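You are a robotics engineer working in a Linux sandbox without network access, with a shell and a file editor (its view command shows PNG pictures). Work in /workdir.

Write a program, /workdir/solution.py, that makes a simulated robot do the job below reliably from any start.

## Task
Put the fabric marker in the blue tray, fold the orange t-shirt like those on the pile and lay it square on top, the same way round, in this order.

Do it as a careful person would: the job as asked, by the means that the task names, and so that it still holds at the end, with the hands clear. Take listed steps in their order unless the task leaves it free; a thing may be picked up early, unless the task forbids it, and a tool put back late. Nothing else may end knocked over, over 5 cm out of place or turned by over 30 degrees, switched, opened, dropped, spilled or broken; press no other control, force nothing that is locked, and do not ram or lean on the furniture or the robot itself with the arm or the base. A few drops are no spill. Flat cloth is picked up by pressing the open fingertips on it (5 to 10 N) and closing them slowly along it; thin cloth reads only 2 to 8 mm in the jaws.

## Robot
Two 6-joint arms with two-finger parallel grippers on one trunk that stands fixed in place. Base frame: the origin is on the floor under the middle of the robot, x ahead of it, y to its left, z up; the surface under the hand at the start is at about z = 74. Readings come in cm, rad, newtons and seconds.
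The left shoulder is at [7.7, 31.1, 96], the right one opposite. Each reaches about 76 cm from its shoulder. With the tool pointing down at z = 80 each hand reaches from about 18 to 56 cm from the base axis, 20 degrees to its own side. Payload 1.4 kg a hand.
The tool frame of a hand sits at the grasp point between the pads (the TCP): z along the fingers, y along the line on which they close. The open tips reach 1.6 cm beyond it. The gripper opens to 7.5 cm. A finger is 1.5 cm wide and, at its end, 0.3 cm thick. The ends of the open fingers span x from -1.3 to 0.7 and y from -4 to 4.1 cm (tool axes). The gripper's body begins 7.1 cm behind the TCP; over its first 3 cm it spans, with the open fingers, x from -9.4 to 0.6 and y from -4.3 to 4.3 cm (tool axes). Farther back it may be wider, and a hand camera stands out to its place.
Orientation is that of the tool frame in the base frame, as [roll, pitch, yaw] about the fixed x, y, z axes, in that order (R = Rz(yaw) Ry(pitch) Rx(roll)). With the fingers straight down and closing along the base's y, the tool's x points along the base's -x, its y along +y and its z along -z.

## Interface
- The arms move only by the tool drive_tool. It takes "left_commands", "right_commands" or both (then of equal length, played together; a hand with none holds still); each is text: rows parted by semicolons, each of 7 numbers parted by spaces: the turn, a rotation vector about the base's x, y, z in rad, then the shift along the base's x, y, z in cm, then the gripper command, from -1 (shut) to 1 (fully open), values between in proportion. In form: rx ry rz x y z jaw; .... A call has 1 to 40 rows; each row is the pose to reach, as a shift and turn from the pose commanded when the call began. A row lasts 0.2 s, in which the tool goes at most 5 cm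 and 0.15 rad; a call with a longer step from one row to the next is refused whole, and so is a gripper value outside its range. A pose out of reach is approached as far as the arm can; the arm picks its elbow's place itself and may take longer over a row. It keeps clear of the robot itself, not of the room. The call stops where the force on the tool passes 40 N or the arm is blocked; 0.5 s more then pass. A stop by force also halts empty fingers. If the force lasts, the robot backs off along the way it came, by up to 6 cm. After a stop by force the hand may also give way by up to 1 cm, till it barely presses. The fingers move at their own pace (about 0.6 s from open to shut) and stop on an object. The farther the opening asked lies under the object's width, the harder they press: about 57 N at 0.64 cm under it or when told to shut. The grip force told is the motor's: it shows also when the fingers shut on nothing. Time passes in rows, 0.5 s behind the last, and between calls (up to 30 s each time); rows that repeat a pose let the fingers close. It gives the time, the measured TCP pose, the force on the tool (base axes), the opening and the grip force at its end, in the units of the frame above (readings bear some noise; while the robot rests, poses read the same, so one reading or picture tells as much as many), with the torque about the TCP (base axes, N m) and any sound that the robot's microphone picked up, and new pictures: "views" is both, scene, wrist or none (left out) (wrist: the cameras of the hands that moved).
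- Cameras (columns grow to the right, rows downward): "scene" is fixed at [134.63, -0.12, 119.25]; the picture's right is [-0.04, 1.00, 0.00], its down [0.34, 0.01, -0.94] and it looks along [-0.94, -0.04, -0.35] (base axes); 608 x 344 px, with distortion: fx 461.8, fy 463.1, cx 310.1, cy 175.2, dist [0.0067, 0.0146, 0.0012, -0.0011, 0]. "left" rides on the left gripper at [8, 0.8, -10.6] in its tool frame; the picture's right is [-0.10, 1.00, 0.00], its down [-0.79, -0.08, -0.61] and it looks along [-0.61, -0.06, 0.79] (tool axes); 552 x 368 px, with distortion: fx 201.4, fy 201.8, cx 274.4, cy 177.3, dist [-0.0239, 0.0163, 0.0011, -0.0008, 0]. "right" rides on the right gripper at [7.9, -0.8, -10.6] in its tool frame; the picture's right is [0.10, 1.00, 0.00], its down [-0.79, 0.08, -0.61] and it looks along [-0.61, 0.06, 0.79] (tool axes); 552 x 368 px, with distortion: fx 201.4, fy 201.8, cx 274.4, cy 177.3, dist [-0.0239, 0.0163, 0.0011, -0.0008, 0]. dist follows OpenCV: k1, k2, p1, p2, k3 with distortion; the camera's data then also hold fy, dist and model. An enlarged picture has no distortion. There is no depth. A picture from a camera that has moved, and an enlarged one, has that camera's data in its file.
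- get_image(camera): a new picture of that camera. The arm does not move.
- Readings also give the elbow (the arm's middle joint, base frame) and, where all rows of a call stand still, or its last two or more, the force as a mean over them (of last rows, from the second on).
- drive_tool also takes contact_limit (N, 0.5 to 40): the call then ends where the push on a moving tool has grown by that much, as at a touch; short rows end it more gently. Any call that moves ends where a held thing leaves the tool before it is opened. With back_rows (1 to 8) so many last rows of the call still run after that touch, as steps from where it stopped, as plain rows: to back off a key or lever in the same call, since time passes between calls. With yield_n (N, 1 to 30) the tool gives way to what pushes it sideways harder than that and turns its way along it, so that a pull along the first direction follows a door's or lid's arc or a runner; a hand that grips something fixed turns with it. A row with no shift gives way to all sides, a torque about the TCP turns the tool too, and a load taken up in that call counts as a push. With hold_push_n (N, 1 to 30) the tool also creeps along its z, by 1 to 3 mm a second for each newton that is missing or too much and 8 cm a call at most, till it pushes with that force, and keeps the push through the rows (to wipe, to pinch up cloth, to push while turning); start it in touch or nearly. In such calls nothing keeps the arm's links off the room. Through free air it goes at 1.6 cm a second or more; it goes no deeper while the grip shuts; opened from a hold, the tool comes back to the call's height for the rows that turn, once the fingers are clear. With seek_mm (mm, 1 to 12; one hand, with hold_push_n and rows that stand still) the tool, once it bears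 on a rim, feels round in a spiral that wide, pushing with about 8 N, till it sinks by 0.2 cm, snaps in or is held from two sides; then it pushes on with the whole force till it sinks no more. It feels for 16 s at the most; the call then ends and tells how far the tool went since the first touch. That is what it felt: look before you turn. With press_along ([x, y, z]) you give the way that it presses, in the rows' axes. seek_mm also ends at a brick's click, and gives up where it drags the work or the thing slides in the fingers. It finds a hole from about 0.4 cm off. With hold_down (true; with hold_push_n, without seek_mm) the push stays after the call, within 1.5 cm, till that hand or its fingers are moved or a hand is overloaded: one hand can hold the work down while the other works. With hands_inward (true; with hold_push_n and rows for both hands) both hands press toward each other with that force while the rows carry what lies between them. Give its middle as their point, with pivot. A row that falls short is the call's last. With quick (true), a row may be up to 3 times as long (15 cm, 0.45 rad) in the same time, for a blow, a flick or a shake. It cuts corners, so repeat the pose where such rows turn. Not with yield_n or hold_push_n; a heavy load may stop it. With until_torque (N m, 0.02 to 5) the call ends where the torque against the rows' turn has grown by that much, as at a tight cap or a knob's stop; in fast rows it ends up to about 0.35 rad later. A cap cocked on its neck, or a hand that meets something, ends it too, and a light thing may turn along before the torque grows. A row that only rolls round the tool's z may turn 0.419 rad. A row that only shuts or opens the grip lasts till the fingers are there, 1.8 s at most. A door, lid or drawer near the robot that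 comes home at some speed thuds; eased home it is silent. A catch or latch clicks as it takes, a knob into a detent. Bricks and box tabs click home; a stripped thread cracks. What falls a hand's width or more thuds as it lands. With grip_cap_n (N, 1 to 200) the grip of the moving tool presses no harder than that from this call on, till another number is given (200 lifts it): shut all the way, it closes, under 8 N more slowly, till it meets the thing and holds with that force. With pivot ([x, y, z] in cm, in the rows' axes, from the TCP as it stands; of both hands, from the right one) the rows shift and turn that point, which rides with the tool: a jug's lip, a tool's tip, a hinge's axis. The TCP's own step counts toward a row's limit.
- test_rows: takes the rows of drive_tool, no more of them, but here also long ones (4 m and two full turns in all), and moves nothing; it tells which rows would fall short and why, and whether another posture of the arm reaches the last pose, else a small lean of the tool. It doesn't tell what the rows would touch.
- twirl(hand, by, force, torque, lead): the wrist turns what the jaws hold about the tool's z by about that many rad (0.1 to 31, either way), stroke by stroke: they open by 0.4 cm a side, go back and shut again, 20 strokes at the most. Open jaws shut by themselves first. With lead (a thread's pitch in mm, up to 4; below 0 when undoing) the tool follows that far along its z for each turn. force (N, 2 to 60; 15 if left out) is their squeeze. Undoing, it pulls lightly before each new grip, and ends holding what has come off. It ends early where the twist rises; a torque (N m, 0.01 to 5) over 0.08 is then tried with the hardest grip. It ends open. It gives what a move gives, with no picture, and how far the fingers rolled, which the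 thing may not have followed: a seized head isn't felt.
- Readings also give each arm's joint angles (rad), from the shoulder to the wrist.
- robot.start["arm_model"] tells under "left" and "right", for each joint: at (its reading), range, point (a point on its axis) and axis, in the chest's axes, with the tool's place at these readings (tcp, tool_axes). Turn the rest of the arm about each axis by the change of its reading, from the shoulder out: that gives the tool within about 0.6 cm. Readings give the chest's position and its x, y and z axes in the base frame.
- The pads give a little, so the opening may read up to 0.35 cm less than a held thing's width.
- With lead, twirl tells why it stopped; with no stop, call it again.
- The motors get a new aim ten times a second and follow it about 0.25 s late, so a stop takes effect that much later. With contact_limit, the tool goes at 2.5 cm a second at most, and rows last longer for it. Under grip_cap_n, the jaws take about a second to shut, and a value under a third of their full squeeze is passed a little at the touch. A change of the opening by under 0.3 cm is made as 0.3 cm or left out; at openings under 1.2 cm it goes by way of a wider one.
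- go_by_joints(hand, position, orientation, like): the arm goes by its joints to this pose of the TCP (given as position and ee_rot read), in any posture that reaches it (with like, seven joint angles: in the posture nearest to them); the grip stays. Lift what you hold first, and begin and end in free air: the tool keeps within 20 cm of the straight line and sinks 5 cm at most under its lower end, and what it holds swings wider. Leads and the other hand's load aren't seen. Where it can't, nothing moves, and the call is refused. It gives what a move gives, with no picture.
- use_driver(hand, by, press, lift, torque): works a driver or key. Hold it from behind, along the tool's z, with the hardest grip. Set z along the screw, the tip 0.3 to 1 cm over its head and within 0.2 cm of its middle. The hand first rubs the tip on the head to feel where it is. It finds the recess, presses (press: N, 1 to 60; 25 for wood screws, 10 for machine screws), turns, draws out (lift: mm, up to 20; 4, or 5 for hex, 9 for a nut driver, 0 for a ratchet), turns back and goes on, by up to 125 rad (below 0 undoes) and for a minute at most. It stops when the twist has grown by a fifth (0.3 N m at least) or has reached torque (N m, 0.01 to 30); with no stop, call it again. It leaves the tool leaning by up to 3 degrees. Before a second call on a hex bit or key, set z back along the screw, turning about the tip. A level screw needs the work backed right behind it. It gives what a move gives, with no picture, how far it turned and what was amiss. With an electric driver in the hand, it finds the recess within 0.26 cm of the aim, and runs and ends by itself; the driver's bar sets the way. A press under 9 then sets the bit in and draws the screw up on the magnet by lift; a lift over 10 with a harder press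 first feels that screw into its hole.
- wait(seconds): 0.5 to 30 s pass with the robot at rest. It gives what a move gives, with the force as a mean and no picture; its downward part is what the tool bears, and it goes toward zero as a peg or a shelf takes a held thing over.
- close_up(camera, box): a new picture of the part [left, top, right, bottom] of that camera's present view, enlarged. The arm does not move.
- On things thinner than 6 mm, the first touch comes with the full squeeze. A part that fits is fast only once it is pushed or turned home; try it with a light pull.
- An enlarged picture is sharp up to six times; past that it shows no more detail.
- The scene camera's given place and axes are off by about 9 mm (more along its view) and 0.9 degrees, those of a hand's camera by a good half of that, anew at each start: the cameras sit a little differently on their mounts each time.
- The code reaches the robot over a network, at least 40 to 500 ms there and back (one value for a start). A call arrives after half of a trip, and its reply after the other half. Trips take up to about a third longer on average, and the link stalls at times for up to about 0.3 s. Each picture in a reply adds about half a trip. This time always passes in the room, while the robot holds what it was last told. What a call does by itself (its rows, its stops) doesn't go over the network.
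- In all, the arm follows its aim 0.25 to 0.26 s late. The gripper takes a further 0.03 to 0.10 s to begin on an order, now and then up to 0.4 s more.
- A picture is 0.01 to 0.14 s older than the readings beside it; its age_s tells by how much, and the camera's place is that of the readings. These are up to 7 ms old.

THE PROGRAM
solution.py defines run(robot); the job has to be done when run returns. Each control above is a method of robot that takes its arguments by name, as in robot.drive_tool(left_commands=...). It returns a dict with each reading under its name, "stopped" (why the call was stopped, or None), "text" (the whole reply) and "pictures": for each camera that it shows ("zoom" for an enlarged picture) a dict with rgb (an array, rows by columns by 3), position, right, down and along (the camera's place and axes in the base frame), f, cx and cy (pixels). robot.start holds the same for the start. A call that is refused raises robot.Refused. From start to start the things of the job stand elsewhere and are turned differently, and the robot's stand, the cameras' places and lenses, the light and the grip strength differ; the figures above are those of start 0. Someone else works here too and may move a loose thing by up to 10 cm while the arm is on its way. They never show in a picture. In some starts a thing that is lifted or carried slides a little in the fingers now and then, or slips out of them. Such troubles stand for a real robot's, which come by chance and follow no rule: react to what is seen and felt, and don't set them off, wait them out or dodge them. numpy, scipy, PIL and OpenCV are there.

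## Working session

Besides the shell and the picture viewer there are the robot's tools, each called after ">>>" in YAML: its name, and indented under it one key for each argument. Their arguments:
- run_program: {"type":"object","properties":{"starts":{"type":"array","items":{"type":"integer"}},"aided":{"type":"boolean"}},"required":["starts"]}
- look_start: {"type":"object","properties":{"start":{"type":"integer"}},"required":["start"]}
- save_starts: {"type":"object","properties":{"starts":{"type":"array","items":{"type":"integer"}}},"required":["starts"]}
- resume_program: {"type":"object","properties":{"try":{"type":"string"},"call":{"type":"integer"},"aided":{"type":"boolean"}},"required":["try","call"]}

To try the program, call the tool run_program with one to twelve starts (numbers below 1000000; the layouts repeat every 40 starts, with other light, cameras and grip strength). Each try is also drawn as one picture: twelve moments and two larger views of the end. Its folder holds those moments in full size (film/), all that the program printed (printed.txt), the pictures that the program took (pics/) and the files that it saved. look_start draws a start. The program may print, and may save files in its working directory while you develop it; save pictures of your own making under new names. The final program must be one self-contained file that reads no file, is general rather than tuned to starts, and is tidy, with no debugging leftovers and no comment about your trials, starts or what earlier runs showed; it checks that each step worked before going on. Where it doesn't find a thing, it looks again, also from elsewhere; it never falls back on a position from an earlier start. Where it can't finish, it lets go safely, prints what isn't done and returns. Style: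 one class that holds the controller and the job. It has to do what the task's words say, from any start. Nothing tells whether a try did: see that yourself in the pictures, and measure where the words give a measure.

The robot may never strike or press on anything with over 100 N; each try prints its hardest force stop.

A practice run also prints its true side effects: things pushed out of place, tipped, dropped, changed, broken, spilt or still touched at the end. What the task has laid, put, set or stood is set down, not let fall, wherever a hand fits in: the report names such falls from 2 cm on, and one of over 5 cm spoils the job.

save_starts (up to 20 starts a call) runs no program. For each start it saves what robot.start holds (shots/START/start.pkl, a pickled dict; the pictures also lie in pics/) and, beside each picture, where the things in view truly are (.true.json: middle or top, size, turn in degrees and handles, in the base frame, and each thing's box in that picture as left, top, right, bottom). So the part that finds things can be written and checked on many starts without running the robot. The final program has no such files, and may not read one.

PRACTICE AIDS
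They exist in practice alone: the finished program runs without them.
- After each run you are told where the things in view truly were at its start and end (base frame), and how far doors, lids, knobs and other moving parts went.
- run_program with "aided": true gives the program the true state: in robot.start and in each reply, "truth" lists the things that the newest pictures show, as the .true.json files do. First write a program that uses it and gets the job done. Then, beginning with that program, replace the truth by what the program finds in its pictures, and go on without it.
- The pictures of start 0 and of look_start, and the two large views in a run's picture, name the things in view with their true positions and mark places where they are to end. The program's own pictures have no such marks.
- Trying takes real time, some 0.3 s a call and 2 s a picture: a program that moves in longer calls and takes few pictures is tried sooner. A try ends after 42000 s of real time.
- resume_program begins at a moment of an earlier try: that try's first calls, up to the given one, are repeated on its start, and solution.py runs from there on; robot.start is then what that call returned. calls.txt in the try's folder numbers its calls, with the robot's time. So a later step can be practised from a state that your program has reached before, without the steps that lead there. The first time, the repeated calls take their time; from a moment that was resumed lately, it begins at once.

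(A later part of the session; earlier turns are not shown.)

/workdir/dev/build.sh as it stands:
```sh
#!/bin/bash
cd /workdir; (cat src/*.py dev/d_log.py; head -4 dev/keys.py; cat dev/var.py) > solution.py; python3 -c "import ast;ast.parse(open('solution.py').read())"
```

```bash
cd /workdir && cat src/c_find.py src/d_marker.py
```

```text
    # ---------------------------------------------------------------- finding things

    def tints(self, view, points):
        """Colours as parts of the bare table's, and which of the points the view shows."""
        colours, shown = self.sample(view, points)
        return (colours + 1) / self.table_colour[view["camera"]], shown

    @staticmethod
    def sharpness(view, points):
        rays = view["place"] - points
        return min(view["lens"][0, 0], 700) * rays[..., 2] ** 2 / (rays ** 2).sum(axis=-1) ** 1.5

    def blend(self, views, points):
        """The views' tints at a grid of points, each weighed by how sharply it shows them."""
        total, weights = 0, 1e-12
        for view in views:
            tints, shown = self.tints(view, points)
            weight = shown * self.sharpness(view, points) ** 3
            total, weights = total + tints * weight[..., None], weights + weight
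        return (total / weights[..., None]).astype(np.float32), weights > 1e-9

    @staticmethod
    def hull(mask):
        """The convex hull of a mask's largest cluster."""
        mask = ndimage.binary_opening(mask, np.ones((2, 2)))
        labels, count = ndimage.label(ndimage.binary_dilation(mask, np.ones((9, 9))))
        filled = np.zeros(mask.shape, np.uint8)
        if count:
            cells = np.argwhere(mask & (labels == np.bincount(labels[mask]).argmax()))
            cv2.fillConvexPoly(filled, cv2.convexHull(cells[:, ::-1].astype(np.int32)), 1)
        return filled > 0

    def patches(self, views, box, heights, has_colour, share=0.6, convex=False):
        """The patches that have a colour at all these heights in that share of the views,
        each as its points, the largest first."""
        mask = True
        for height in heights:
            points = self.grid(box, height, CELLS)
            hits = count = 0
            for view in views:
                tints, shown = self.tints(view, points)
                coloured = self.hull(shown & has_colour(tints)) if convex else has_colour(tints)
                hits, count = hits + (shown & coloured), count + (shown & (coloured | (tints.max(axis=2) > 0.35)))
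            mask = mask & (hits > share * count)
        mask = ndimage.binary_opening(ndimage.binary_fill_holes(mask), np.ones((5, 5)))
        labels, count = ndimage.label(mask)
        return sorted((points[labels == k + 1] for k in range(count)), key=len, reverse=True)

    @staticmethod
    def rectangle(points, angle):
        """Middle, length and width of a patch that lies along this angle."""
        axes = np.array([unit(angle), unit(angle + pi / 2), UP])
        local = points @ axes.T
        spans = []
        for along, across in ((0, 1), (1, 0)):
            lanes = np.round(local[:, across]).astype(int)
            lanes -= lanes.min()
            index = np.unique(lanes)
            spans.append([np.percentile(ndimage.minimum(local[:, along], lanes, index), 30),
                          np.percentile(ndimage.maximum(local[:, along], lanes, index), 70)])
        return np.r_[np.mean(spans, axis=1), local[0, 2]] @ axes, *(np.ptp(spans, axis=1) + 1 / CELLS)

    @staticmethod
    def mirror_axis(points, angles):
        """Of these angles, the one about which a patch is most alike on both sides, and how alike."""
        xy = (points[:, :2] - points[:, :2].mean(axis=0)) * CELLS
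        half = int(np.ceil(np.linalg.norm(xy, axis=1).max())) + 3
        origin = xy[0] - np.round(xy[0]) - half
        mask = np.zeros((2 * half + 1,) * 2, np.float32)
        mask[tuple(np.round(xy - origin).astype(int).T)] = 1
        likeness = []
        for angle in angles:
            across = unit(angle + pi / 2)[:2]
            mirrored = xy[::3] - 2 * np.outer(xy[::3] @ across, across)
            likeness.append(ndimage.map_coordinates(mask, (mirrored - origin).T, order=1).mean())
        return angles[np.argmax(likeness)], max(likeness)

    @staticmethod
    def long_axis(points):
        _, size, degrees = cv2.minAreaRect(points[:, :2].astype(np.float32))
        return np.radians(degrees) + (size[0] < size[1]) * pi / 2

    def find_shirt(self, views):
        """The flat shirt: the middle of its hem, its angle toward the collar, and its measures."""
        found = self.patches(views, BENCH, [TABLE + CLOTH / 2], is_orange)
        if not found or len(found[0]) < 800 * CELLS ** 2:
            return None
        points = found[0]
        angle = self.mirror_axis(points, np.arange(0, pi, 0.04))[0]
        angle, likeness = self.mirror_axis(points, angle + np.arange(-0.04, 0.04, 0.003))
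        middle = points.mean(axis=0)
        u, v = (points - middle) @ unit(angle), (points - middle) @ unit(angle + pi / 2)
        if u[abs(v) > 0.9 * abs(v).max()].mean() < 0:
            angle, u, v = angle + pi, -u, -v
        hem = np.median([u[abs(v - lane) < 0.5].min() for lane in range(-10, 11, 2)])
        if likeness < 0.95:
            return None
        collar = np.percentile(u, 99.9)
        return {"points": points, "hem": middle + unit(angle) * hem, "angle": wrap(angle), "u": u - hem, "v": v,
                "length": collar - hem, "half_span": np.ptp(v) / 2,
                "chest": self.texture(views, middle + unit(angle) * (collar - 11), angle, (9, 6))[0]}

    def texture(self, views, middle, angle, half_size):
        """The fine pattern of a level rectangle."""
        local = self.grid((-half_size[0], half_size[0], -half_size[1], half_size[1]), 0.0, CELLS)
        tints, shown = self.blend(views, middle + local @ turn(UP * angle).T)
        level = np.log(np.where(shown, tints[..., 0], np.median(tints[..., 0][shown]) if shown.any() else 1))
        return cv2.GaussianBlur(level, (0, 0), 1) - cv2.GaussianBlur(level, (0, 0), 5), shown

    def height_of(self, views, middle, angle, half_size, heights):
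        """The height at which the views agree best on the pattern of a level rectangle."""
        scores = []
        for height in heights:
            seen = [self.texture([view], np.r_[middle[:2], height], angle, half_size) for view in views]
            seen = [pattern * shown / (np.linalg.norm(pattern * shown) + 1e-6) for pattern, shown in seen if shown.mean() > 0.4]
            scores.append(((sum(seen) ** 2).sum() - len(seen)) / len(seen) / (len(seen) - 1) if len(seen) > 1 else 0)
        return heights[np.argmax(scores)], max(scores)

    def find_chest(self, views, middle, angle):
        """How well the shirt's collar and print show on a level rectangle, and where from its middle."""
        match = cv2.matchTemplate(self.texture(views, middle, angle, (14, 11))[0], self.shirt["chest"], cv2.TM_CCOEFF_NORMED)
        return match.max(), np.array(np.unravel_index(match.argmax(), match.shape)) / CELLS - 5

    def find_pile(self, views, box=BENCH):
        """The pile's top: its middle, its angle toward the collar, its length and its width."""
        found = [points for points in self.patches(views, box, [TABLE + 1.5], is_orange, 0.75)
                 if 200 < len(points) / CELLS ** 2 < 750]
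        if not found:
            return None
        middle, angle = found[0].mean(axis=0), self.long_axis(found[0])
        top, agreement = self.height_of(views, middle, angle, (8, 7), TABLE + np.arange(1.5, 16, 0.5))
        top = self.height_of(views, middle, angle, (8, 7), top + np.arange(-0.4, 0.5, 0.1))[0]
        found = self.patches(views, around(middle, 18), [top - 0.8], is_orange, 0.85)
        if agreement < 0.15 or not found:
            return None
        points, angle = found[0], self.long_axis(found[0])
        middle = np.r_[points.mean(axis=0)[:2], top]
        angles = angle + np.arange(4) * pi / 2
        angle = angles[np.argmax([self.find_chest(views, middle, a)[0] for a in angles])]
        angle = self.mirror_axis(points, angle + np.arange(-0.12, 0.12, 0.005))[0]
        middle, length, width = self.rectangle(points, angle)
        return {"points": points, "middle": np.r_[middle[:2], top], "angle": wrap(angle), "length": length, "width": width}

    def find_tray(self, views):
        box = (BENCH[0], BENCH[1] + 4, BENCH[2] - 6, BENCH[3])
        found = self.patches(views, box, [TABLE, TABLE + TRAY_RIM], is_blue, convex=True)
        if not found or len(found[0]) < 90 * CELLS ** 2:
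            return None
        angle = self.long_axis(found[0])
        middle, length, width = self.rectangle(found[0], angle)
        return {"points": found[0], "middle": np.r_[middle[:2], TABLE + TRAY_FLOOR], "angle": angle,
                "length": length, "width": width}

    def marker_scores(self, view, joints, angles):
        """How well a view shows the marker lying along each angle with its cap's edge at each point,
        and whether all its parts stand out there."""
        ahead = np.c_[np.cos(angles), np.sin(angles), 0 * angles]
        beside = np.cross(ahead, view["place"] - joints)
        beside /= np.linalg.norm(beside, axis=1, keepdims=True)
        facing = np.cross(beside, ahead)

        def strip(begin, end, *offsets):
            """The mean levels of the colours along lines on or beside the marker."""
            points = [joints + ahead * along + beside * offset + facing * max(0, MARKER_RADIUS ** 2 - offset ** 2) ** 0.5
                      for offset in offsets for along in np.linspace(begin, end, 2 + int(end - begin))]
            tints, shown = self.tints(view, np.array(points))
            count = np.where(shown.mean(axis=0) >= 0.5, shown.sum(axis=0), np.nan)
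            return (np.log(tints + 0.1) * shown[..., None]).sum(axis=0) / count[:, None]

        end = MARKER_LENGTH - MARKER_CAP - 0.5
        barrel, cap = strip(0.6, end, -0.5, 0, 0.5), strip(-3.8, -0.6, -0.5, 0.5)
        white, black = barrel.min(axis=1), cap.max(axis=1)
        flanks = white - np.array([strip(0.6, end, offset).min(axis=1) for offset in (-1.15, 1.15)])
        edge = (strip(0.2, 0.9, 0) - strip(-0.9, -0.2, 0)).min(axis=1)
        apart = np.min([abs(strip(-3.8, -0.6, offset) - cap).max(axis=1) for offset in (-1.7, 1.7)], axis=0)
        uneven = np.maximum(abs(strip(0.6, 3, -0.5, 0, 0.5) - barrel), abs(strip(-1.6, -0.6, -0.5, 0.5) - cap)).max(axis=1)
        scores = np.minimum(flanks.mean(axis=0), 0.6) + 0.3 * (white - black + edge) + 0.3 * np.minimum(apart, 0.5)
        distinct = ((flanks.min(axis=0) > 0.04) & (flanks.mean(axis=0) > 0.22) & (white - black > 0.7) & (edge > 0.5) & (apart > 0.3)
                    & (uneven < 0.25) & (np.ptp(barrel, axis=1) < 0.2) & (np.ptp(cap, axis=1) < 0.35))
        return np.nan_to_num(scores), distinct

    def fit_marker(self, view, cap):
        """The marker whose cap a view shows near this point, or None."""
        joint, angle = cap, 0.0
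        for turns, shifts, sidesteps in ((np.arange(0, 2 * pi, 0.09), np.arange(0, 5, 0.6), np.arange(-2, 3) * 0.4),
                                         (np.arange(-5, 6) * 0.02, np.arange(-4, 5) * 0.15, np.arange(-4, 5) * 0.1)):
            angles, along, aside = (a.ravel() for a in np.meshgrid(angle + turns, shifts, sidesteps))
            joints = joint + np.c_[along * np.cos(angles) - aside * np.sin(angles),
                                   along * np.sin(angles) + aside * np.cos(angles), 0 * angles]
            scores, distinct = self.marker_scores(view, joints, angles)
            best = scores.argmax()
            joint, angle = joints[best], angles[best]
        middle = joint + unit(angle) * (MARKER_LENGTH / 2 - MARKER_CAP) - UP * MARKER_RADIUS
        return {"middle": middle, "angle": angle, "score": scores[best]} if distinct[best] else None

    def find_marker(self, views, box=BENCH, floor=TABLE):
        """The marker, known by a black cap with a white barrel behind it."""
        scale = 6.0
        points = self.grid(box, floor + MARKER_RADIUS, scale)
        tints, shown = self.blend(views, points)
        tints = cv2.blur(tints, (3, 3))
        grey = shown & (tints.max(axis=2) < 1.7 * tints.min(axis=2))
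        caps = []
        for limit in (0.35, 0.48, 0.62):
            labels, count = ndimage.label(ndimage.binary_opening(grey & (tints.max(axis=2) < limit), np.ones((5, 5))))
            for blob in (points[labels == k + 1] for k in range(count)):
                if 4 < len(blob) / scale ** 2 < 30 and all(np.linalg.norm(blob.mean(axis=0) - cap) > 1 for cap in caps):
                    caps.append(blob.mean(axis=0))
        found = []
        for cap in caps:
            showing = [view for view in views if self.sample(view, cap[None, None])[1].all()]
            fits = (self.fit_marker(view, cap) for view in sorted(showing, key=lambda v: -self.sharpness(v, cap))[:2])
            found.append(next(filter(None, fits), None))
        return max(filter(None, found), key=lambda marker: marker["score"], default=None)

    def search(self, name, find, views=None):
        """Find a thing in these views or, failing that, in new ones from all over the bench."""
        found = views and find(views)
        for shift in ((0, 0, 0), (4, 0, 3)):
            found = found or find(self.tour(self.look, shift) + self.scene_views())
        if not found:
            raise Failed(f"the {name} was not found")
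        return found

    def still_there(self, cloth, views):
        """Whether new views show cloth within 1 cm of wherever it was found."""
        points = cloth["points"][::len(cloth["points"]) // 3000 + 1]
        tints, shown = self.blend(views, points + np.array([unit(k * pi / 4) for k in range(8)])[:, None])
        missing = (shown & ~is_orange(tints) & (tints.max(axis=2) > 0.5)).all(axis=0)
        return missing.sum() <= 0.01 * shown.all(axis=0).sum()

    # ---------------------------------------------------------------- the marker

    CARRY_HEIGHT = 4.2
    MARKER_OPENING = 4.4

    @staticmethod
    def marker_pose(middle, yaw, pitch, roll):
        """Where the hand is when it holds the marker lying on this point; roll turns it about its length."""
        axes = turn(unit(yaw) * roll) @ tool(yaw, pitch)
        return middle + UP * MARKER_RADIUS + axes[:, 2] * 0.5, axes

    def plan_hold(self, hand, middle, angle, pitches, most_roll):
        """The most upright (yaw, pitch, roll) with which a hand can be at a marker lying there."""
        heading = atan2(*(middle - SHOULDER[hand])[1::-1])
        holds = [(heading + wrap(angle + flip - heading), pitch, roll) for flip in (0, pi) for pitch in pitches
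                 for roll in np.arange(-7, 8) * 0.1 if abs(roll) <= most_roll]
        for hold in sorted(holds, key=lambda h: h[1] + 2 * abs(h[2]) + 0.1 * abs(h[0] - heading)):
            tip, axes = self.marker_pose(middle, *hold)
            if abs(hold[0] - heading) < 2 and self.reaches(hand, tip + UP * self.CARRY_HEIGHT, axes):
                return hold
        return None

    def plan_pick(self, hand, marker):
        return self.plan_hold(hand, marker["middle"], marker["angle"], np.arange(8) * 0.1, 0.25 if hand == "right" else 0.55)

    @staticmethod
    def lies_on(point, thing):
        return np.linalg.norm(thing["points"][:, :2] - point[:2], axis=1).min() < 0.5

    def locate_marker(self, views, tray, box=BENCH):
        """The marker, with the height of what it lies on."""
        marker = self.find_marker(views, box)
        if marker and (self.lies_on(marker["middle"], tray) or self.lies_on(marker["middle"], self.shirt)):
            return self.find_marker(views, around(marker["middle"], 12), TABLE + TRAY_FLOOR)
        return marker

    @staticmethod
    def in_tray(marker, tray):
        ends = marker["middle"] + np.outer([-0.5, 0.5], unit(marker["angle"]) * MARKER_LENGTH) - tray["middle"]
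        return (abs(ends @ unit(tray["angle"])).max() < tray["length"] / 2 - 0.3
                and abs(ends @ unit(tray["angle"] + pi / 2)).max() < tray["width"] / 2 - 0.3)

    @staticmethod
    def has_moved(tray, seen):
        """Whether a tray that may be partly hidden is seen somewhere else."""
        hidden = abs(seen["length"] - tray["length"]) + abs(seen["width"] - tray["width"])
        return (np.linalg.norm(seen["middle"] - tray["middle"]) > 1 + hidden
                or abs(wrap(seen["angle"] - tray["angle"], pi)) > 0.12 + 0.1 * hidden)

    def relay_spot(self):
        """A bare place where the left hand can lay the marker pointing at the right shoulder."""
        cloth = self.shirt["points"][::7]
        spots = self.grid((28, 46, 0, 45), TABLE, 1.0).reshape(-1, 3)
        for spot in spots[np.argsort(np.linalg.norm(spots - SHOULDER["right"], axis=1))]:
            angle = atan2(*(spot - SHOULDER["right"])[1::-1])
            if hypot(*(spot - SHOULDER["left"])[:2]) > 19 and all(
                    np.linalg.norm(cloth - spot - unit(angle) * along, axis=1).min() > 2 for along in (-7, 0, 7)):
                return {"middle": spot, "angle": angle}
        raise Failed("there is no room to pass the marker on")

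    def pick_marker(self, hand, marker, tray):
        """Grip the marker where it is seen from just above. Gives the hold, or None."""
        for _ in range(4):
            hold = marker and self.plan_pick(hand, marker)
            if hold is None:
                return None
            tip, axes = self.marker_pose(marker["middle"], *hold)
            above = tip - axes[:, 2] * 8
            over = [(np.r_[above[:2], 90], axes, OPEN)] if np.linalg.norm(above - self.goal[hand][0]) > 12 else []
            self.must_move(**{hand: over + [(above, axes, OPEN)]})
            self.settle(hand)
            before, marker = marker, self.locate_marker([self.look(hand)], tray, around(marker["middle"], 18))
            if marker and np.linalg.norm(marker["middle"] - before["middle"]) < 2.5:
                hold = (hold[0] + wrap(marker["angle"] - hold[0], pi), *hold[1:])
                if abs(wrap(marker["angle"] - before["angle"], pi)) < 0.25:
                    break
        else:
            return None
        tip, axes = self.marker_pose(marker["middle"], *hold)
        self.must_move(2.5, **{hand: [(tip - axes[:, 2] * 4, axes, self.MARKER_OPENING)]})
        self.settle(hand)
        self.lower(hand, tip, axes)
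        self.must_move(**{hand: [(None, None, 2.6), (None, None, 0.0)]})
        if not self.holds_marker(hand):
            return None
        self.must_move(1.5, **{hand: [(tip + UP * self.CARRY_HEIGHT, None, None)]})
        return (marker["middle"], *hold) if self.holds_marker(hand) else None

    def lower(self, hand, tip, axes):
        """Come down on a place ever more slowly; a touch may end it early."""
        self.move(1.0, 0.0, **{hand: [(tip + UP * height, axes, None) for height in (1.7, 1.2, 0.85, 0.6, 0.38, 0.18, 0.0)]})

    def holds_marker(self, hand):
        return 0.9 < self.opening(hand) < 2.8

    def carry_marker(self, hand, held, place):
        """Carry the marker low, level and round the pile, till it is over the place. Gives the new hold."""
        hold = self.plan_hold(hand, place["middle"], place["angle"], [held[2]], 0.75)
        if hold is None:
            raise Failed(f"the {hand} hand cannot reach the place for the marker")
        begin, end, pile = held[0], place["middle"], np.r_[self.pile["middle"][:2], TABLE]
        way = end - begin
        nearest = begin + way * np.clip((pile - begin) @ way / max(way @ way, 1), 0.3, 0.7)
        corner = pile + (nearest - pile) * max(1, 26 / np.linalg.norm(nearest - pile))
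        legs = np.cumsum([0, np.linalg.norm(corner - begin), np.linalg.norm(end - corner)])
        path = []
        for t in eased(max(int(legs[2] / 3.2), int(abs(hold[0] - held[1]) / 0.08)) + 3):
            point = np.array([np.interp(t * legs[2], legs, column) for column in zip(begin, corner, end)])
            turned = np.add(held[1:], np.subtract(hold, held[1:]) * min(1, 1.25 * t))
            path.append((*self.marker_pose(point + UP * self.CARRY_HEIGHT, *turned), 0.0))
        if not self.move(4.0, 0.0, **{hand: path}) and self.holds_marker(hand):
            self.must_move(1.5, **self.not_reached)
        return (end, *hold)

    def set_marker_down(self, hand, held):
        self.settle(hand)
        tip, axes = self.marker_pose(*held)
        self.lower(hand, tip - UP * 0.1, axes)
        width = self.opening(hand) + 1.1
        self.must_move(1.2, **{hand: [(None, None, width), (None, None, None), (tip - axes[:, 2] * 4, None, None)]})

    def put_down(self, *hands):
        """Lower whatever the hands hold to what is below it and open them there."""
        paths = {}
        for hand in hands:
            tip, _, width = self.goal[hand]
            if width == 0 and self.opening(hand) > 0.04:
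                over_pile = self.pile and np.linalg.norm(self.pile["points"][:, :2] - tip[:2], axis=1).min() < 2
                paths[hand] = [(np.r_[tip[:2], self.pile["middle"][2] + 2.2 if over_pile else TABLE + 1.2], None, None)]
        if paths:
            self.move(1.5, 0.0, **paths)
            self.move(1.5, 0.0, **{hand: [(None, None, 3.0), (None, None, None)] for hand in paths})

    def rise(self, hand):
        """Draw a hand back and up from what it worked on, and look at that."""
        tip, axes, _ = self.goal[hand]
        clear = tip - axes[:, 2] * 4
        self.must_move(3.0, **{hand: [(clear, None, max(self.opening(hand), 2.5)), (clear - axes[:, 2] * 3 + UP * 3, None, OPEN)]})
        view = self.look(hand)
        self.must_move(**{hand: [(np.r_[self.goal[hand][0][:2], 92], None, None), self.rest_pose(hand)]})
        return view

    def bring_marker(self, hand, marker, tray):
        """Take the marker to the tray or, with the left hand, toward it. Gives where to look for it next."""
        held = self.pick_marker(hand, marker, tray)
        if held is None:
            return marker["middle"]
        held = self.carry_marker(hand, held, tray if hand == "right" else self.relay_spot())
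        for _ in range(2 if hand == "right" else 0):
            seen = self.find_tray([self.scene_view(around(tray["middle"], 24))])
            if not (seen and self.has_moved(tray, seen) and self.holds_marker(hand)):
                break
            tray, held = seen, self.carry_marker(hand, held, seen)
        if self.holds_marker(hand):
            self.set_marker_down(hand, held)
        return held[0]

    def stow_marker(self, views):
        """Bring the marker into the tray; where the right hand cannot reach it, the left passes it on."""
        tray = self.search("tray", self.find_tray, views[-2:])
        marker = self.search("marker", lambda seen: self.locate_marker(seen, tray), views)
        for _ in range(8):
            if self.in_tray(marker, tray):
                return tray
            hand = next((hand for hand in HANDS[::-1] if self.plan_pick(hand, marker)), None)
            if hand is None:
                raise Failed("the marker lies out of reach")
            try:
                near = self.bring_marker(hand, marker, tray)
            except Failed:
                self.put_down(hand)
                near = None
            views = [self.rise(hand)] + self.scene_views()
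            tray = self.search("tray", self.find_tray, views[-2:])
            marker = (near is not None and self.locate_marker(views, tray, around(near, 17))
                      or self.search("marker", lambda seen: self.locate_marker(seen, tray)))
        raise Failed("the marker did not get into the tray")
```

```bash
cd /workdir && cat src/e_fold.py src/f_run.py dev/d_log.py; head -4 dev/keys.py
```

```text
    # ---------------------------------------------------------------- the shirt

    FOLD_PLACE, FOLD_ANGLE = np.array([42.8, 4.0, TABLE]), 0.7
    P = dict(line=-0.8, hem=0.0, taper=0.0, back=12.0, knee=20.0, bulge=1.5, ratio=1.15, w1=3.2, f1=7.5, taut1=0.3,
             inset=3.3, pl=0.7, pr=0.3, w2=5.0, f2=8.5, least=0.34, cross=-0.7, taut=0.3, start=1.4, top=0.3, end=1.9,
             bulge2=1.0, low=2.2, rows2=14, toe=0.2, roll=0.12, shift=1.0, hyaw=-0.45, hu=2.4)

    def pinch(self, grips, width, push, thickness):
        """Press the open fingertips on the cloth at each hand's (point, axes) and close them along it.
        A hand that gets less than the thickness tries once more; an empty one twice."""
        def press(rows):
            return self.move(1.2, [row[2] for row in rows], **{
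                hand: [(grips[hand][0] + UP * height, None, opening) for height, opening, _ in rows] for hand in todo})

        todo = list(grips)
        for least in (thickness, 0.08, 0.08):
            self.must_move(2.5, **{hand: [(grips[hand][0] + UP * 2.0, grips[hand][1], width)] for hand in todo})
            self.settle(*todo)
            shut = [(-0.3, 0.0, push), (-0.36, 0.0, push)]
            if not press([(height, width, 0.0) for height in (1.4, 1.0, 0.65, 0.3, 0.0)]
                         + [(0.0, width, push * part) for part in (0.15, 0.35, 0.65, 1.0, 1.0)]
                         + [(-0.06 * k, width * (1 - 0.16 * k), push) for k in range(1, 5)] + shut):
                press(shut)
            todo = [hand for hand in todo if not least < self.opening(hand) < 1.5]
            self.must_move(1.2, **{hand: [(grips[hand][0] + UP * 0.6, None, None)] for hand in grips})
            if not todo:
                return
            self.must_move(2.0, **{hand: [(None, None, width), (None, None, None), (grips[hand][0] + UP * 2.5, None, None)]
                                   for hand in todo})
            push += 2
        raise Failed("the cloth could not be pinched")

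    def carry(self, poses):
        """Take both hands through these pairs of poses and make sure that they still hold the cloth."""
        self.must_move(4.4, slack=3.0, **{hand: [(*pair[hand], 0.0) for pair in poses] for hand in HANDS})
        if min(self.opening(hand) for hand in HANDS) < 0.04:
            raise Failed("the shirt slipped out of a hand")

    def let_go(self, width, aside):
        self.must_move(3.0, **{hand: [(self.goal[hand][0] + offset, None, width)
                                      for offset in (UP * 0.2 + aside * 0.5, UP * 0.5 + aside * 0.7, UP * 3 + aside, UP * 9 + aside * 1.5)] for hand in HANDS})

    def fold_sides(self):
        """Lift the shirt by its left fold line and lay it to and fro, so that both sides end under its front."""
        P = self.P
        pitches, yaws = {"left": 0.47, "right": -0.5}, {"left": 0.0, "right": P["hyaw"]}
        for _ in range(4):
            shirt = self.shirt
            along, across = unit(shirt["angle"]), unit(shirt["angle"] + pi / 2)
            half = self.pile["width"] / 2 + P["line"]
            shoulder = shirt["u"][abs(shirt["v"] - half) < 0.4].max()
            grips = {hand: (shirt["hem"] + along * u + across * v + UP * height, tool(shirt["angle"] + yaws[hand], pitches[hand]))
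                     for hand, u, v, height in (("left", shoulder - 2.0, half, 0.2), ("right", P["hu"], half - P["hem"], 0.8))}
            self.must_move(left=[(grips["left"][0] + UP * 14, grips["left"][1], P["w1"]), (grips["left"][0] + UP * 9, None, None)],
                           right=[(grips["right"][0] + UP * 17 + along * 6 - across * 18, grips["right"][1], P["w1"]),
                                  (grips["right"][0] + UP * 8 + along * 3 - across * 11, None, None)])
            if self.still_there(shirt, [self.look(hand) for hand in HANDS]):
                break
            self.shirt = self.search("flat shirt", self.find_shirt)
        else:
            raise Failed("the shirt does not stay in one place")
        for _ in range(3):
            if not self.is_clear("right", grips["right"][0] - along * 0.8, grips["right"][1], P["f1"] + 3):
                grips["right"] = (grips["right"][0] + along * 0.7, grips["right"][1])
        self.must_move(2.5, left=[(grips["left"][0] + UP * 5, None, None), (grips["left"][0] + UP * 2, None, None)],
                       right=[(grips["right"][0] + UP * 2.5 + along - across * 4, None, None), (grips["right"][0] + UP * 2, None, None)])
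        self.pinch(grips, P["w1"], P["f1"], 0.08)
        spacing = np.linalg.norm(grips["left"][0] - grips["right"][0])
        lifted = {"left": (grips["left"][0] + UP * 4.6, grips["left"][1]),
                  "right": (grips["right"][0] + UP * 4.2 - across * 2.5, grips["right"][1])}
        self.carry([{hand: ((lifted[hand][0] + grips[hand][0]) / 2, lifted[hand][1]) for hand in HANDS}, lifted])

        def pair(middle, angle, raised=1.0, roll=0.0):
            return {hand: (middle + unit(angle) * SIDE[hand] * (spacing + P["taut1"] * raised) / 2,
                           turn(-unit(angle) * roll) @ tool(angle + yaws[hand], pitches[hand] * (1 - raised) + (0.03 + 0.31 * SIDE[hand]) * raised))
                    for hand in HANDS}

        def over_place(sideways, height):
            return self.FOLD_PLACE + unit(self.FOLD_ANGLE + pi / 2) * sideways + UP * height

        hang = shirt["half_span"] + half + 1.1
        knee = np.array([-P["back"], P["knee"] + 2 * (half - 9.7)])
        top = np.array([knee[0] + P["ratio"] * (hang - knee[1]), hang])
        end = np.array([half - 0.7, 1.3])
        begin, first_angle = sum(pose[0] for pose in lifted.values()) / 2, atan2(*(lifted["left"][0] - lifted["right"][0])[1::-1])
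        self.carry([pair(begin + (over_place(*top) - begin) * t,
                         self.FOLD_ANGLE + (first_angle - self.FOLD_ANGLE) * max(0, 1 - t) ** 1.6, t) for t in eased(14)])
        self.carry([pair(over_place(*(top + (knee - top) * t)), self.FOLD_ANGLE) for t in eased(12)])
        self.carry([pair(over_place(*(knee + (end - knee) * t + P["bulge"] * 2.83 * t * (1 - t))), self.FOLD_ANGLE + P["taper"] * t, 1.0, 0.3 * t)
                    for t in eased(13)])
        self.let_go(2.5, unit(self.FOLD_ANGLE + pi / 2))

    def find_strip(self, views):
        """The shirt with its sides folded under: its hem's middle, its angle and its measures."""
        found = self.patches(views, around(self.FOLD_PLACE, 30), [TABLE + CLOTH], is_orange)
        if not found or len(found[0]) < 500 * CELLS ** 2:
            return None
        points = found[0]
        angle = self.mirror_axis(points, self.FOLD_ANGLE + np.arange(-0.3, 0.3, 0.005))[0]
        middle, length, width = self.rectangle(points, angle)
        hem = middle - unit(angle) * length / 2
        u, v = (points - hem) @ unit(angle), (points - hem) @ unit(angle + pi / 2)
        collar = np.percentile(u, 99.8)
        likeness, offset = self.find_chest(views, hem + unit(angle) * (collar - 11) + UP * CLOTH, angle)
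        return {"points": points, "hem": hem, "angle": angle, "u": u, "v": v, "length": collar, "width": width,
                "likeness": likeness, "off_middle": offset[1]}

    def look_at_strip(self):
        """See that the pile is where it was, and how the strip lies."""
        along, across = unit(self.FOLD_ANGLE), unit(self.FOLD_ANGLE + pi / 2)
        poses = {hand: [(self.FOLD_PLACE + across * 17 * SIDE[hand] - along * 2 + UP * 22,
                         tool(self.FOLD_ANGLE - SIDE[hand] * 1.4, 0.15), OPEN)] for hand in HANDS}
        self.must_move(left=poses["left"], right=[(self.pile["middle"] + [1, 9, 18], tool(-0.9, -0.25), OPEN)])
        if not self.still_there(self.pile, [self.look("right")]):
            self.pile = self.search("pile", lambda seen: self.find_pile(seen, around(self.pile["middle"], 24)))
        self.must_move(**poses)
        views = [self.look(hand) for hand in HANDS] + [self.scene_view(around(self.FOLD_PLACE, 25), (TABLE, TABLE + 2))]
        return self.search("folded shirt", self.find_strip, views)

    def fold_onto_pile(self, strip):
        """Lift the strip by its middle, so that it hangs doubled, and lay it on the pile from the far edge."""
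        P = self.P
        pile, pitches = self.pile, {"left": P["pl"], "right": P["pr"]}
        yaws = {"left": -pi / 2, "right": pi / 2 - P["toe"]}
        crease = strip["length"] / 2 + P["cross"]
        edges = strip["v"][abs(strip["u"] - crease) < 0.5]
        begin = strip["hem"] + unit(strip["angle"]) * crease + unit(strip["angle"] + pi / 2) * (edges.min() + edges.max()) / 2
        spacing = np.ptp(edges) - 2 * P["inset"]

        def pair(middle, angle, taut=P["taut"], roll=0.0):
            return {hand: (middle + unit(angle + pi / 2) * SIDE[hand] * (spacing + taut) / 2,
                           turn(unit(angle + pi / 2) * roll) @ tool(angle + yaws[hand], pitches[hand])) for hand in HANDS}

        begin[2] = TABLE + 2 * CLOTH
        grips = pair(begin, strip["angle"], 0.0)
        self.must_move(**{hand: [(point + UP * 8 + unit(strip["angle"] + pi / 2) * SIDE[hand] * 2, axes, P["w2"])]
                          for hand, (point, axes) in grips.items()})
        self.pinch(grips, P["w2"], P["f2"], P["least"])
        hang = strip["length"] - crease + P["top"]
        lifted = begin + UP * (hang + 1.5)
        self.carry([pair(begin + (lifted - begin) * t, strip["angle"]) for t in eased(11)])
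        toward = unit(pile["angle"])
        top = pile["middle"] + toward * (pile["length"] / 2 + 0.9 + P["start"]) + UP * (hang + 0.6)
        top += unit(pile["angle"] + pi / 2) * P["shift"]
        end = pile["middle"] - toward * (pile["length"] / 2 - P["end"]) + UP * P["low"]
        self.carry([pair(np.r_[(lifted + (top - lifted) * t)[:2], lifted[2] + (top - lifted)[2] * min(1, 2 * t)],
                         strip["angle"] + wrap(pile["angle"] - strip["angle"]) * min(1, 1.3 * t)) for t in eased(17)])
        for parts in (0.92 * eased(P["rows2"]), (0.96, 1.0)):
            self.carry([pair(top + (end - top) * t + (UP - toward) * P["bulge2"] * 2.83 * t * (1 - t), pile["angle"], P["taut"], P["roll"] * t) for t in parts])
            self.settle(*HANDS)
        self.let_go(2.2, toward * 0.9)

    def look_at_pile(self):
        """Take the left hand away and look at the pile from above and from both sides."""
        middle, angle = self.pile["middle"], self.pile["angle"]
        self.must_move(left=[((30, 0, 100), tool(-1.0, 0.3), OPEN), self.rest_pose("left")],
                       right=[(np.r_[middle[:2] + [-3, -6], 99], tool(1.2, 0.1), OPEN)])
        views = []
        for ahead, aside, height, yaw, pitch in ((0, 3, 103, 1.45, -0.22), (-1, 2, 101, -1.3, -0.3)):
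            tip = np.r_[middle[:2], height] + unit(angle) * ahead + unit(angle + pi / 2) * aside
            self.must_move(right=[(tip, tool(angle + yaw, pitch), OPEN)])
            views.append(self.look("right"))
        self.must_move(right=[((27, -45, 103), tool(-0.3), OPEN)])
        return views + [self.scene_view(around(middle, 16), (TABLE, middle[2] + 5))]

    # ---------------------------------------------------------------- the job

    def work(self):
        views = self.survey()
        self.shirt = self.search("shirt", self.find_shirt, views)
        self.pile = self.search("pile", self.find_pile, views)
        self.stow_marker(views)
        self.fold_sides()
        self.fold_onto_pile(self.look_at_strip())
        self.look_at_pile()


def run(robot):
    ShirtFolder(robot).work()


# ================= development wrapper =================
import pickle,time,traceback
np.set_printoptions(precision=2,suppress=True,linewidth=220)
class Dev(ShirtFolder):
    def say(s,*a): print(*a,file=s.out)
    def move(s,step,push,**paths):
        import sys
        f=sys._getframe(1); names=[]
        while f and len(names)<2:
            if f.f_code.co_name not in('must_move','move','carry') or 0: names.append(f.f_code.co_name+':%d'%f.f_lineno)
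            f=f.f_back
        ok=super().move(step,push,**paths); r=s.last
        o='%s t=%.1f real=%.0f'%(names[0],r['t'],time.time()-s.t0)
        for h in paths:
            p,R=s.true_pose(h); g=s.goal[h]
            o+=' | %s %s d%s a%.0f w%.2f Fz%.0f'%(h[0],p.round(1),(p-g[0]).round(1),np.degrees(np.linalg.norm(turn_vector(R@g[1].T))),s.opening(h),r[h+'_force'][2])
        if not ok: o+=' STOP '+str(r['stopped'])[:40]+'..'+str(r['stopped'])[-260:]+str([k[:5]+str(v) for k,v in r.items() if 'reach' in k])
        for k in r:
            if 'sound' in k: o+=' [%s: %s]'%(k,r[k])
        s.say(' '.join(o.split())); return ok
    def carry(s,poses):
        try: super().carry(poses)
        finally:
            s.n+=1
            if s.n in SHOTS:
                c=(s.goal['left'][0]+s.goal['right'][0])/2
                s.keep.setdefault('shots',{})[s.n]=s.scene_view(around(c,SHOTS[s.n]),(TABLE,c[2]+4))
    def note(s,name,x):
        s.say('  >',name,x if not isinstance(x,dict) else {k:(np.round(v,2).tolist()) for k,v in x.items() if np.size(v)<5}); return x
    def search(s,name,find,views): return s.note(name,super().search(name,find,views))
    def plan_hold(s,*a):
        h=super().plan_hold(*a); s.say('  > hold',a[0],h and np.round(h,2)); return h
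    def look_at_strip(s):
        st=super().look_at_strip(); s.keep['strip']=st; s.keep['stripviews']=s.keep['looks'][-2:]; s.truth('strip')
        s.say('  > edges',[(u,round(float(st['v'][abs(st['u']-u)<.5].min()),1),round(float(st['v'][abs(st['u']-u)<.5].max()),1)) for u in (2,10,21,30,38) if (abs(st['u']-u)<.5).any()]); return st
    def look_at_pile(s):
        v=super().look_at_pile(); s.keep['final']=v; s.truth('final'); return v
    def truth(s,name):
        if 'truth' in s.robot.start:
            s.keep['truth '+name]=s.robot.get_image(camera='scene')['truth']
    def sight(s,v):
        r=super().sight(v); s.say('  > sight',v['camera'],r and '%.1f'%v['surprise']); return r
    def look(s,h):
        v=super().look(h); s.keep.setdefault('looks',[]).append(v); return v
    def scene_view(s,*a):
        v=super().scene_view(*a); s.keep.setdefault('zooms',[]).append(v); return v
    def survey(s):
        v=super().survey(); s.keep['survey']=v; return v
SHOTS={2:24,3:24,6:14}
def run(robot):
    j=Dev(robot); j.out=open('out.txt','w',buffering=1); j.t0=time.time(); j.n=0; j.keep={}
    k=which(robot); j.P=dict(j.P,**VAR.get(k,{})); j.say('layout',k,VAR.get(k))
    try: (WORK(j) if 'WORK' in globals() else j.work())
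    except Exception: j.say(traceback.format_exc()[-900:])
    j.out.close()
    pickle.dump({a:b for a,b in j.__dict__.items() if a not in('robot','sift','out','last','map_views')},open('state.pkl','wb'))
KEYS={0: [26.71, 46.07, 99.91, 30.11, -14.37, 98.37], 1: [30.73, 13.57, 95.27, 30.76, -13.13, 95.26], 2: [26.26, 46.04, 98.1, 31.0, -12.28, 95.31], 3: [24.79, 10.73, 101.15, 37.66, -18.99, 95.29], 4: [31.05, 11.98, 95.33, 31.24, -11.69, 95.3], 5: [32.97, 52.34, 95.39, 24.96, -10.01, 100.83], 6: [35.06, 18.36, 95.32, 31.46, -10.87, 95.37], 7: [26.8, 45.99, 101.14, 30.94, -13.0, 95.37], 8: [25.95, 46.29, 101.71, 30.98, -12.26, 98.98], 9: [31.64, 10.55, 98.91, 30.77, -11.75, 95.41], 10: [32.24, 52.96, 95.38, 30.14, -14.37, 101.52], 11: [35.21, 18.36, 95.32, 35.46, -17.33, 95.3], 12: [31.78, 11.28, 97.95, 30.79, -12.86, 95.34], 13: [36.04, 16.17, 95.35, 25.24, -10.39, 102.04], 14: [29.99, 14.69, 100.07, 30.81, -12.69, 95.3], 15: [31.4, 13.02, 98.4, 29.7, -15.24, 97.5], 16: [35.57, 17.05, 95.31, 30.81, -12.04, 97.66], 17: [33.6, 51.32, 95.13, 31.26, -11.72, 99.21], 18: [30.69, 13.08, 95.25, 28.86, -16.76, 101.26], 19: [25.92, 46.95, 95.19, 37.92, -18.93, 95.27], 20: [26.51, 45.73, 101.55, 31.26, -11.68, 95.36], 21: [32.36, 7.82, 95.4, 28.38, -17.36, 101.6], 22: [32.77, 52.34, 95.34, 29.79, -15.03, 100.75], 23: [26.22, 46.29, 95.16, 30.9, -12.44, 95.33], 24: [35.39, 18.29, 95.32, 30.45, -13.64, 98.88], 25: [31.66, 10.2, 95.3, 30.85, -13.3, 101.51], 26: [30.92, 13.11, 95.34, 30.97, -12.61, 99.06], 27: [26.14, 7.54, 99.22, 30.71, -13.22, 98.93], 28: [26.16, 46.65, 95.16, 31.15, -12.02, 95.33], 29: [35.79, 17.34, 95.36, 30.3, -14.1, 97.74], 30: [25.25, 9.97, 101.25, 30.02, -14.48, 97.58], 31: [35.81, 17.28, 95.35, 34.52, -18.2, 95.32], 32: [36.1, 15.88, 95.31, 25.44, -9.52, 101.99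], 33: [32.32, 53.45, 95.4, 25.2, -9.98, 101.77], 34: [31.35, 12.19, 99.92, 36.47, -15.66, 95.29], 35: [31.27, 11.64, 95.31, 25.7, -9.07, 100.12], 36: [30.49, 13.53, 98.7, 31.23, -11.6, 97.72], 37: [35.96, 16.68, 95.3, 26.16, -8.57, 99.21], 38: [31.15, 11.98, 99.77, 35.93, -16.48, 95.3], 39: [35.76, 17.17, 95.29, 30.84, -13.19, 100.89]}
def which(robot):
    v=np.array([*robot.start["left_position"],*robot.start["right_position"]])
    return min(KEYS,key=lambda k:np.abs(v-KEYS[k]).sum())
```

```bash
cd /workdir && bash dev/build.sh && cat dev/tops.py dev/hang.py dev/st.py dev/h1.py dev/off.py dev/ed.py
```

```text
"""tops.py run-prefix : hanging view and final top view of each start, with the pile's true outline"""
from hang import *
import glob,os
ims=[]
for d in sorted(sum((glob.glob(f'/workdir/runs/{a}*') for a in sys.argv[1:]),[]),key=lambda s:int(s.split('start')[-1])):
    r=os.path.basename(d)
    if not os.path.exists(d+'/state.pkl'): continue
    j=load(r)
    if 'final' not in j.keep: continue
    p=j.pile; t=S.unit(p['angle']); n=S.unit(p['angle']+np.pi/2); sc=9; Z=j.keep['zooms']
    a=plane(j,j.keep.get('hang',Z[-3]),p['middle']+t*(p['length']/2+2.3),-S.UP,n,(-28,4),(-16,16),sc)
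    for y in(-9.45,9.45): cv2.line(a,(int((16+y)*sc),0),(int((16+y)*sc),400),(0,255,0),1)
    b=plane(j,j.keep['final'][0],p['middle']+S.UP*1.6+t*.5,t,n,(-16,16),(-16,16),sc); cv2.rectangle(b,(int((16-9.45)*sc),int((16-11.45)*sc)),(int((16+9.45)*sc),int((16+11.45)*sc)),(0,255,0),1)
    im=np.hstack([a,b]); cv2.putText(im,r,(4,16),0,.5,(255,255,0),1); ims.append(im)
from off import show
show(ims,3)
"""hang.py run... : hanging shirt rectified, and final top view with the pile's outline"""
import sys,pickle,cv2,numpy as np,re; sys.path.insert(0,'/workdir/dev')
from off import S
def load(r):
    j=S.ShirtFolder.__new__(S.ShirtFolder); j.__dict__.update(pickle.load(open(f'/workdir/runs/{r}/state.pkl','rb'))); j.sift=cv2.SIFT_create(contrastThreshold=0.012,edgeThreshold=8); return j
def plane(j,v,o,a,b,ra,rb,sc):
    A,B=np.meshgrid(np.arange(*ra,1/sc),np.arange(*rb,1/sc),indexing='ij'); return j.sample(v,o+A[...,None]*a+B[...,None]*b)[0].astype(np.uint8)
if __name__=='__main__':
  rows=[]
  for r in sys.argv[1:]:
    j=load(r); p=j.pile; t=S.unit(p['angle']); n=S.unit(p['angle']+np.pi/2); sc=11; Z=j.keep['zooms']
    im=plane(j,Z[-3],p['middle']+t*(p['length']/2+.9+j.P['start']),-S.UP,n,(-28,4),(-16,16),sc)
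    for y in(-9.45,0,9.45): cv2.line(im,(int((16+y)*sc),0),(int((16+y)*sc),400),(0,255,0),1)
    cv2.line(im,(0,28*sc),(400,28*sc),(0,255,0),1)
    ims=[im]
    for v in j.keep['final']:
        im=plane(j,v,p['middle']+S.UP*1.2+t*.5,t,n,(-16,16),(-16,16),sc); cv2.rectangle(im,(int((16-9.45)*sc),int((16-11.45)*sc)),(int((16+9.45)*sc),int((16+11.45)*sc)),(0,255,0),1); ims.append(im)
    im=np.hstack(ims); cv2.putText(im,r,(4,16),0,.5,(255,255,0),1); rows.append(im)
  cv2.imwrite('/workdir/pics/a.png',np.vstack(rows)[...,::-1])
"""st.py run-prefix : the strips from above"""
from hang import *
import glob,os
from off import show
ims=[]
for d in sorted(sum((glob.glob(f'/workdir/runs/{a}*') for a in sys.argv[1:]),[]),key=lambda s:int(s.split('start')[-1])):
    r=os.path.basename(d)
    if not os.path.exists(d+'/state.pkl'): continue
    j=load(r)
    if 'strip' not in j.keep: continue
    s=j.keep['strip']; L=j.keep['looks']; V=j.keep.get('stripviews') or (L[-4:-2] if 'final' in j.keep else L[-2:])
    g=j.grid((-3,48,-14,14),0.3,8.)@S.turn(S.UP*s['angle']).T+s['hem']
    im=np.clip(j.blend(V,g)[0]*140,0,255).astype(np.uint8).copy(); cv2.putText(im,r[9:],(4,16),0,.5,(255,255,0),1); ims.append(im)
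show(ims,6)
"""h1.py run-prefix : the shirt hanging in the first fold"""
from hang import *
import glob,os
from off import show
ims=[]
for d in sorted(sum((glob.glob(f'/workdir/runs/{a}*') for a in sys.argv[1:]),[]),key=lambda s:int(s.split('start')[-1])):
    r=os.path.basename(d)
    if not os.path.exists(d+'/state.pkl'): continue
    j=load(r)
    if 'strip' not in j.keep: continue
    v=j.keep['shots'][3] if 'shots' in j.keep else j.keep['zooms'][-5]
    im=cv2.resize(v['rgb'],(420,int(420*v['rgb'].shape[0]/v['rgb'].shape[1]))); cv2.putText(im,r[9:],(4,16),0,.5,(255,255,0),1); ims.append(im)
show(ims,4)
"""offline helpers: rebuild a survey from a run's raw.pkl"""
import sys,pickle,cv2,numpy as np,json,glob,types,os
np.set_printoptions(precision=2,suppress=True,linewidth=200)
def module():
    m=types.ModuleType('S'); src=''.join(open(f).read() for f in sorted(glob.glob('/workdir/src/*.py'))); exec(compile(src,'S','exec'),m.__dict__); return m
S=module()
class R: pass
def truth(k):
    o={}
    for f in glob.glob(f'/workdir/shots/{k%40}/pics/*.true.json'):
        d=json.load(open(f)); d=d if isinstance(d,list) else d.get('things',d)
        for t in d: o.setdefault(t['name'],[]).append(t)
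    return o
def survey(k,run='014',fresh=False):
    r=R(); r.start=pickle.load(open(f'/workdir/shots/{k%40}/start.pkl','rb')); j=S.ShirtFolder(r)
    c=f'/tmp/sv_{run}_{k}.pkl'
    if os.path.exists(c) and not fresh:
        d,v=pickle.load(open(c,'rb')); j.__dict__.update(d); return j,v
    v,_,_=pickle.load(open(f'/workdir/runs/{run}_start{k}/raw.pkl','rb'))
    for h in S.HANDS: j.find_fingers(h,[x for x in v if x['camera']==h])
    j.make_map(v); pickle.dump(({a:b for a,b in j.__dict__.items() if a not in('robot','sift')},v),open(c,'wb')); return j,v
KS=[40,43,46,49,52,55,58,61,64,67,70,73]
def show(ims,cols,out='/workdir/pics/a.png'):
    ims=[np.clip(i,0,255).astype(np.uint8) for i in ims]; ims=[np.dstack([i]*3) if i.ndim==2 else i for i in ims]
    h=max(i.shape[0] for i in ims); w=max(i.shape[1] for i in ims)
    ims=[np.pad(i,((0,h-i.shape[0]+2),(0,w-i.shape[1]+2),(0,0))) for i in ims]
    while len(ims)%cols: ims.append(ims[0]*0)
    cv2.imwrite(out,np.vstack([np.hstack(ims[i:i+cols]) for i in range(0,len(ims),cols)])[:,:,::-1])
def sub(f,*pairs):
    f='/workdir/'+f; s=open(f).read()
    for a,b in zip(pairs[::2],pairs[1::2]):
        assert s.count(a)==1,(f,a,s.count(a)); s=s.replace(a,b)
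    open(f,'w').write(s)
def cut(f,begin,end,new):
    f='/workdir/'+f; s=open(f).read(); a=s.index(begin); b=s.index(end,a) if end else len(s); open(f,'w').write(s[:a]+new+s[b:])
```

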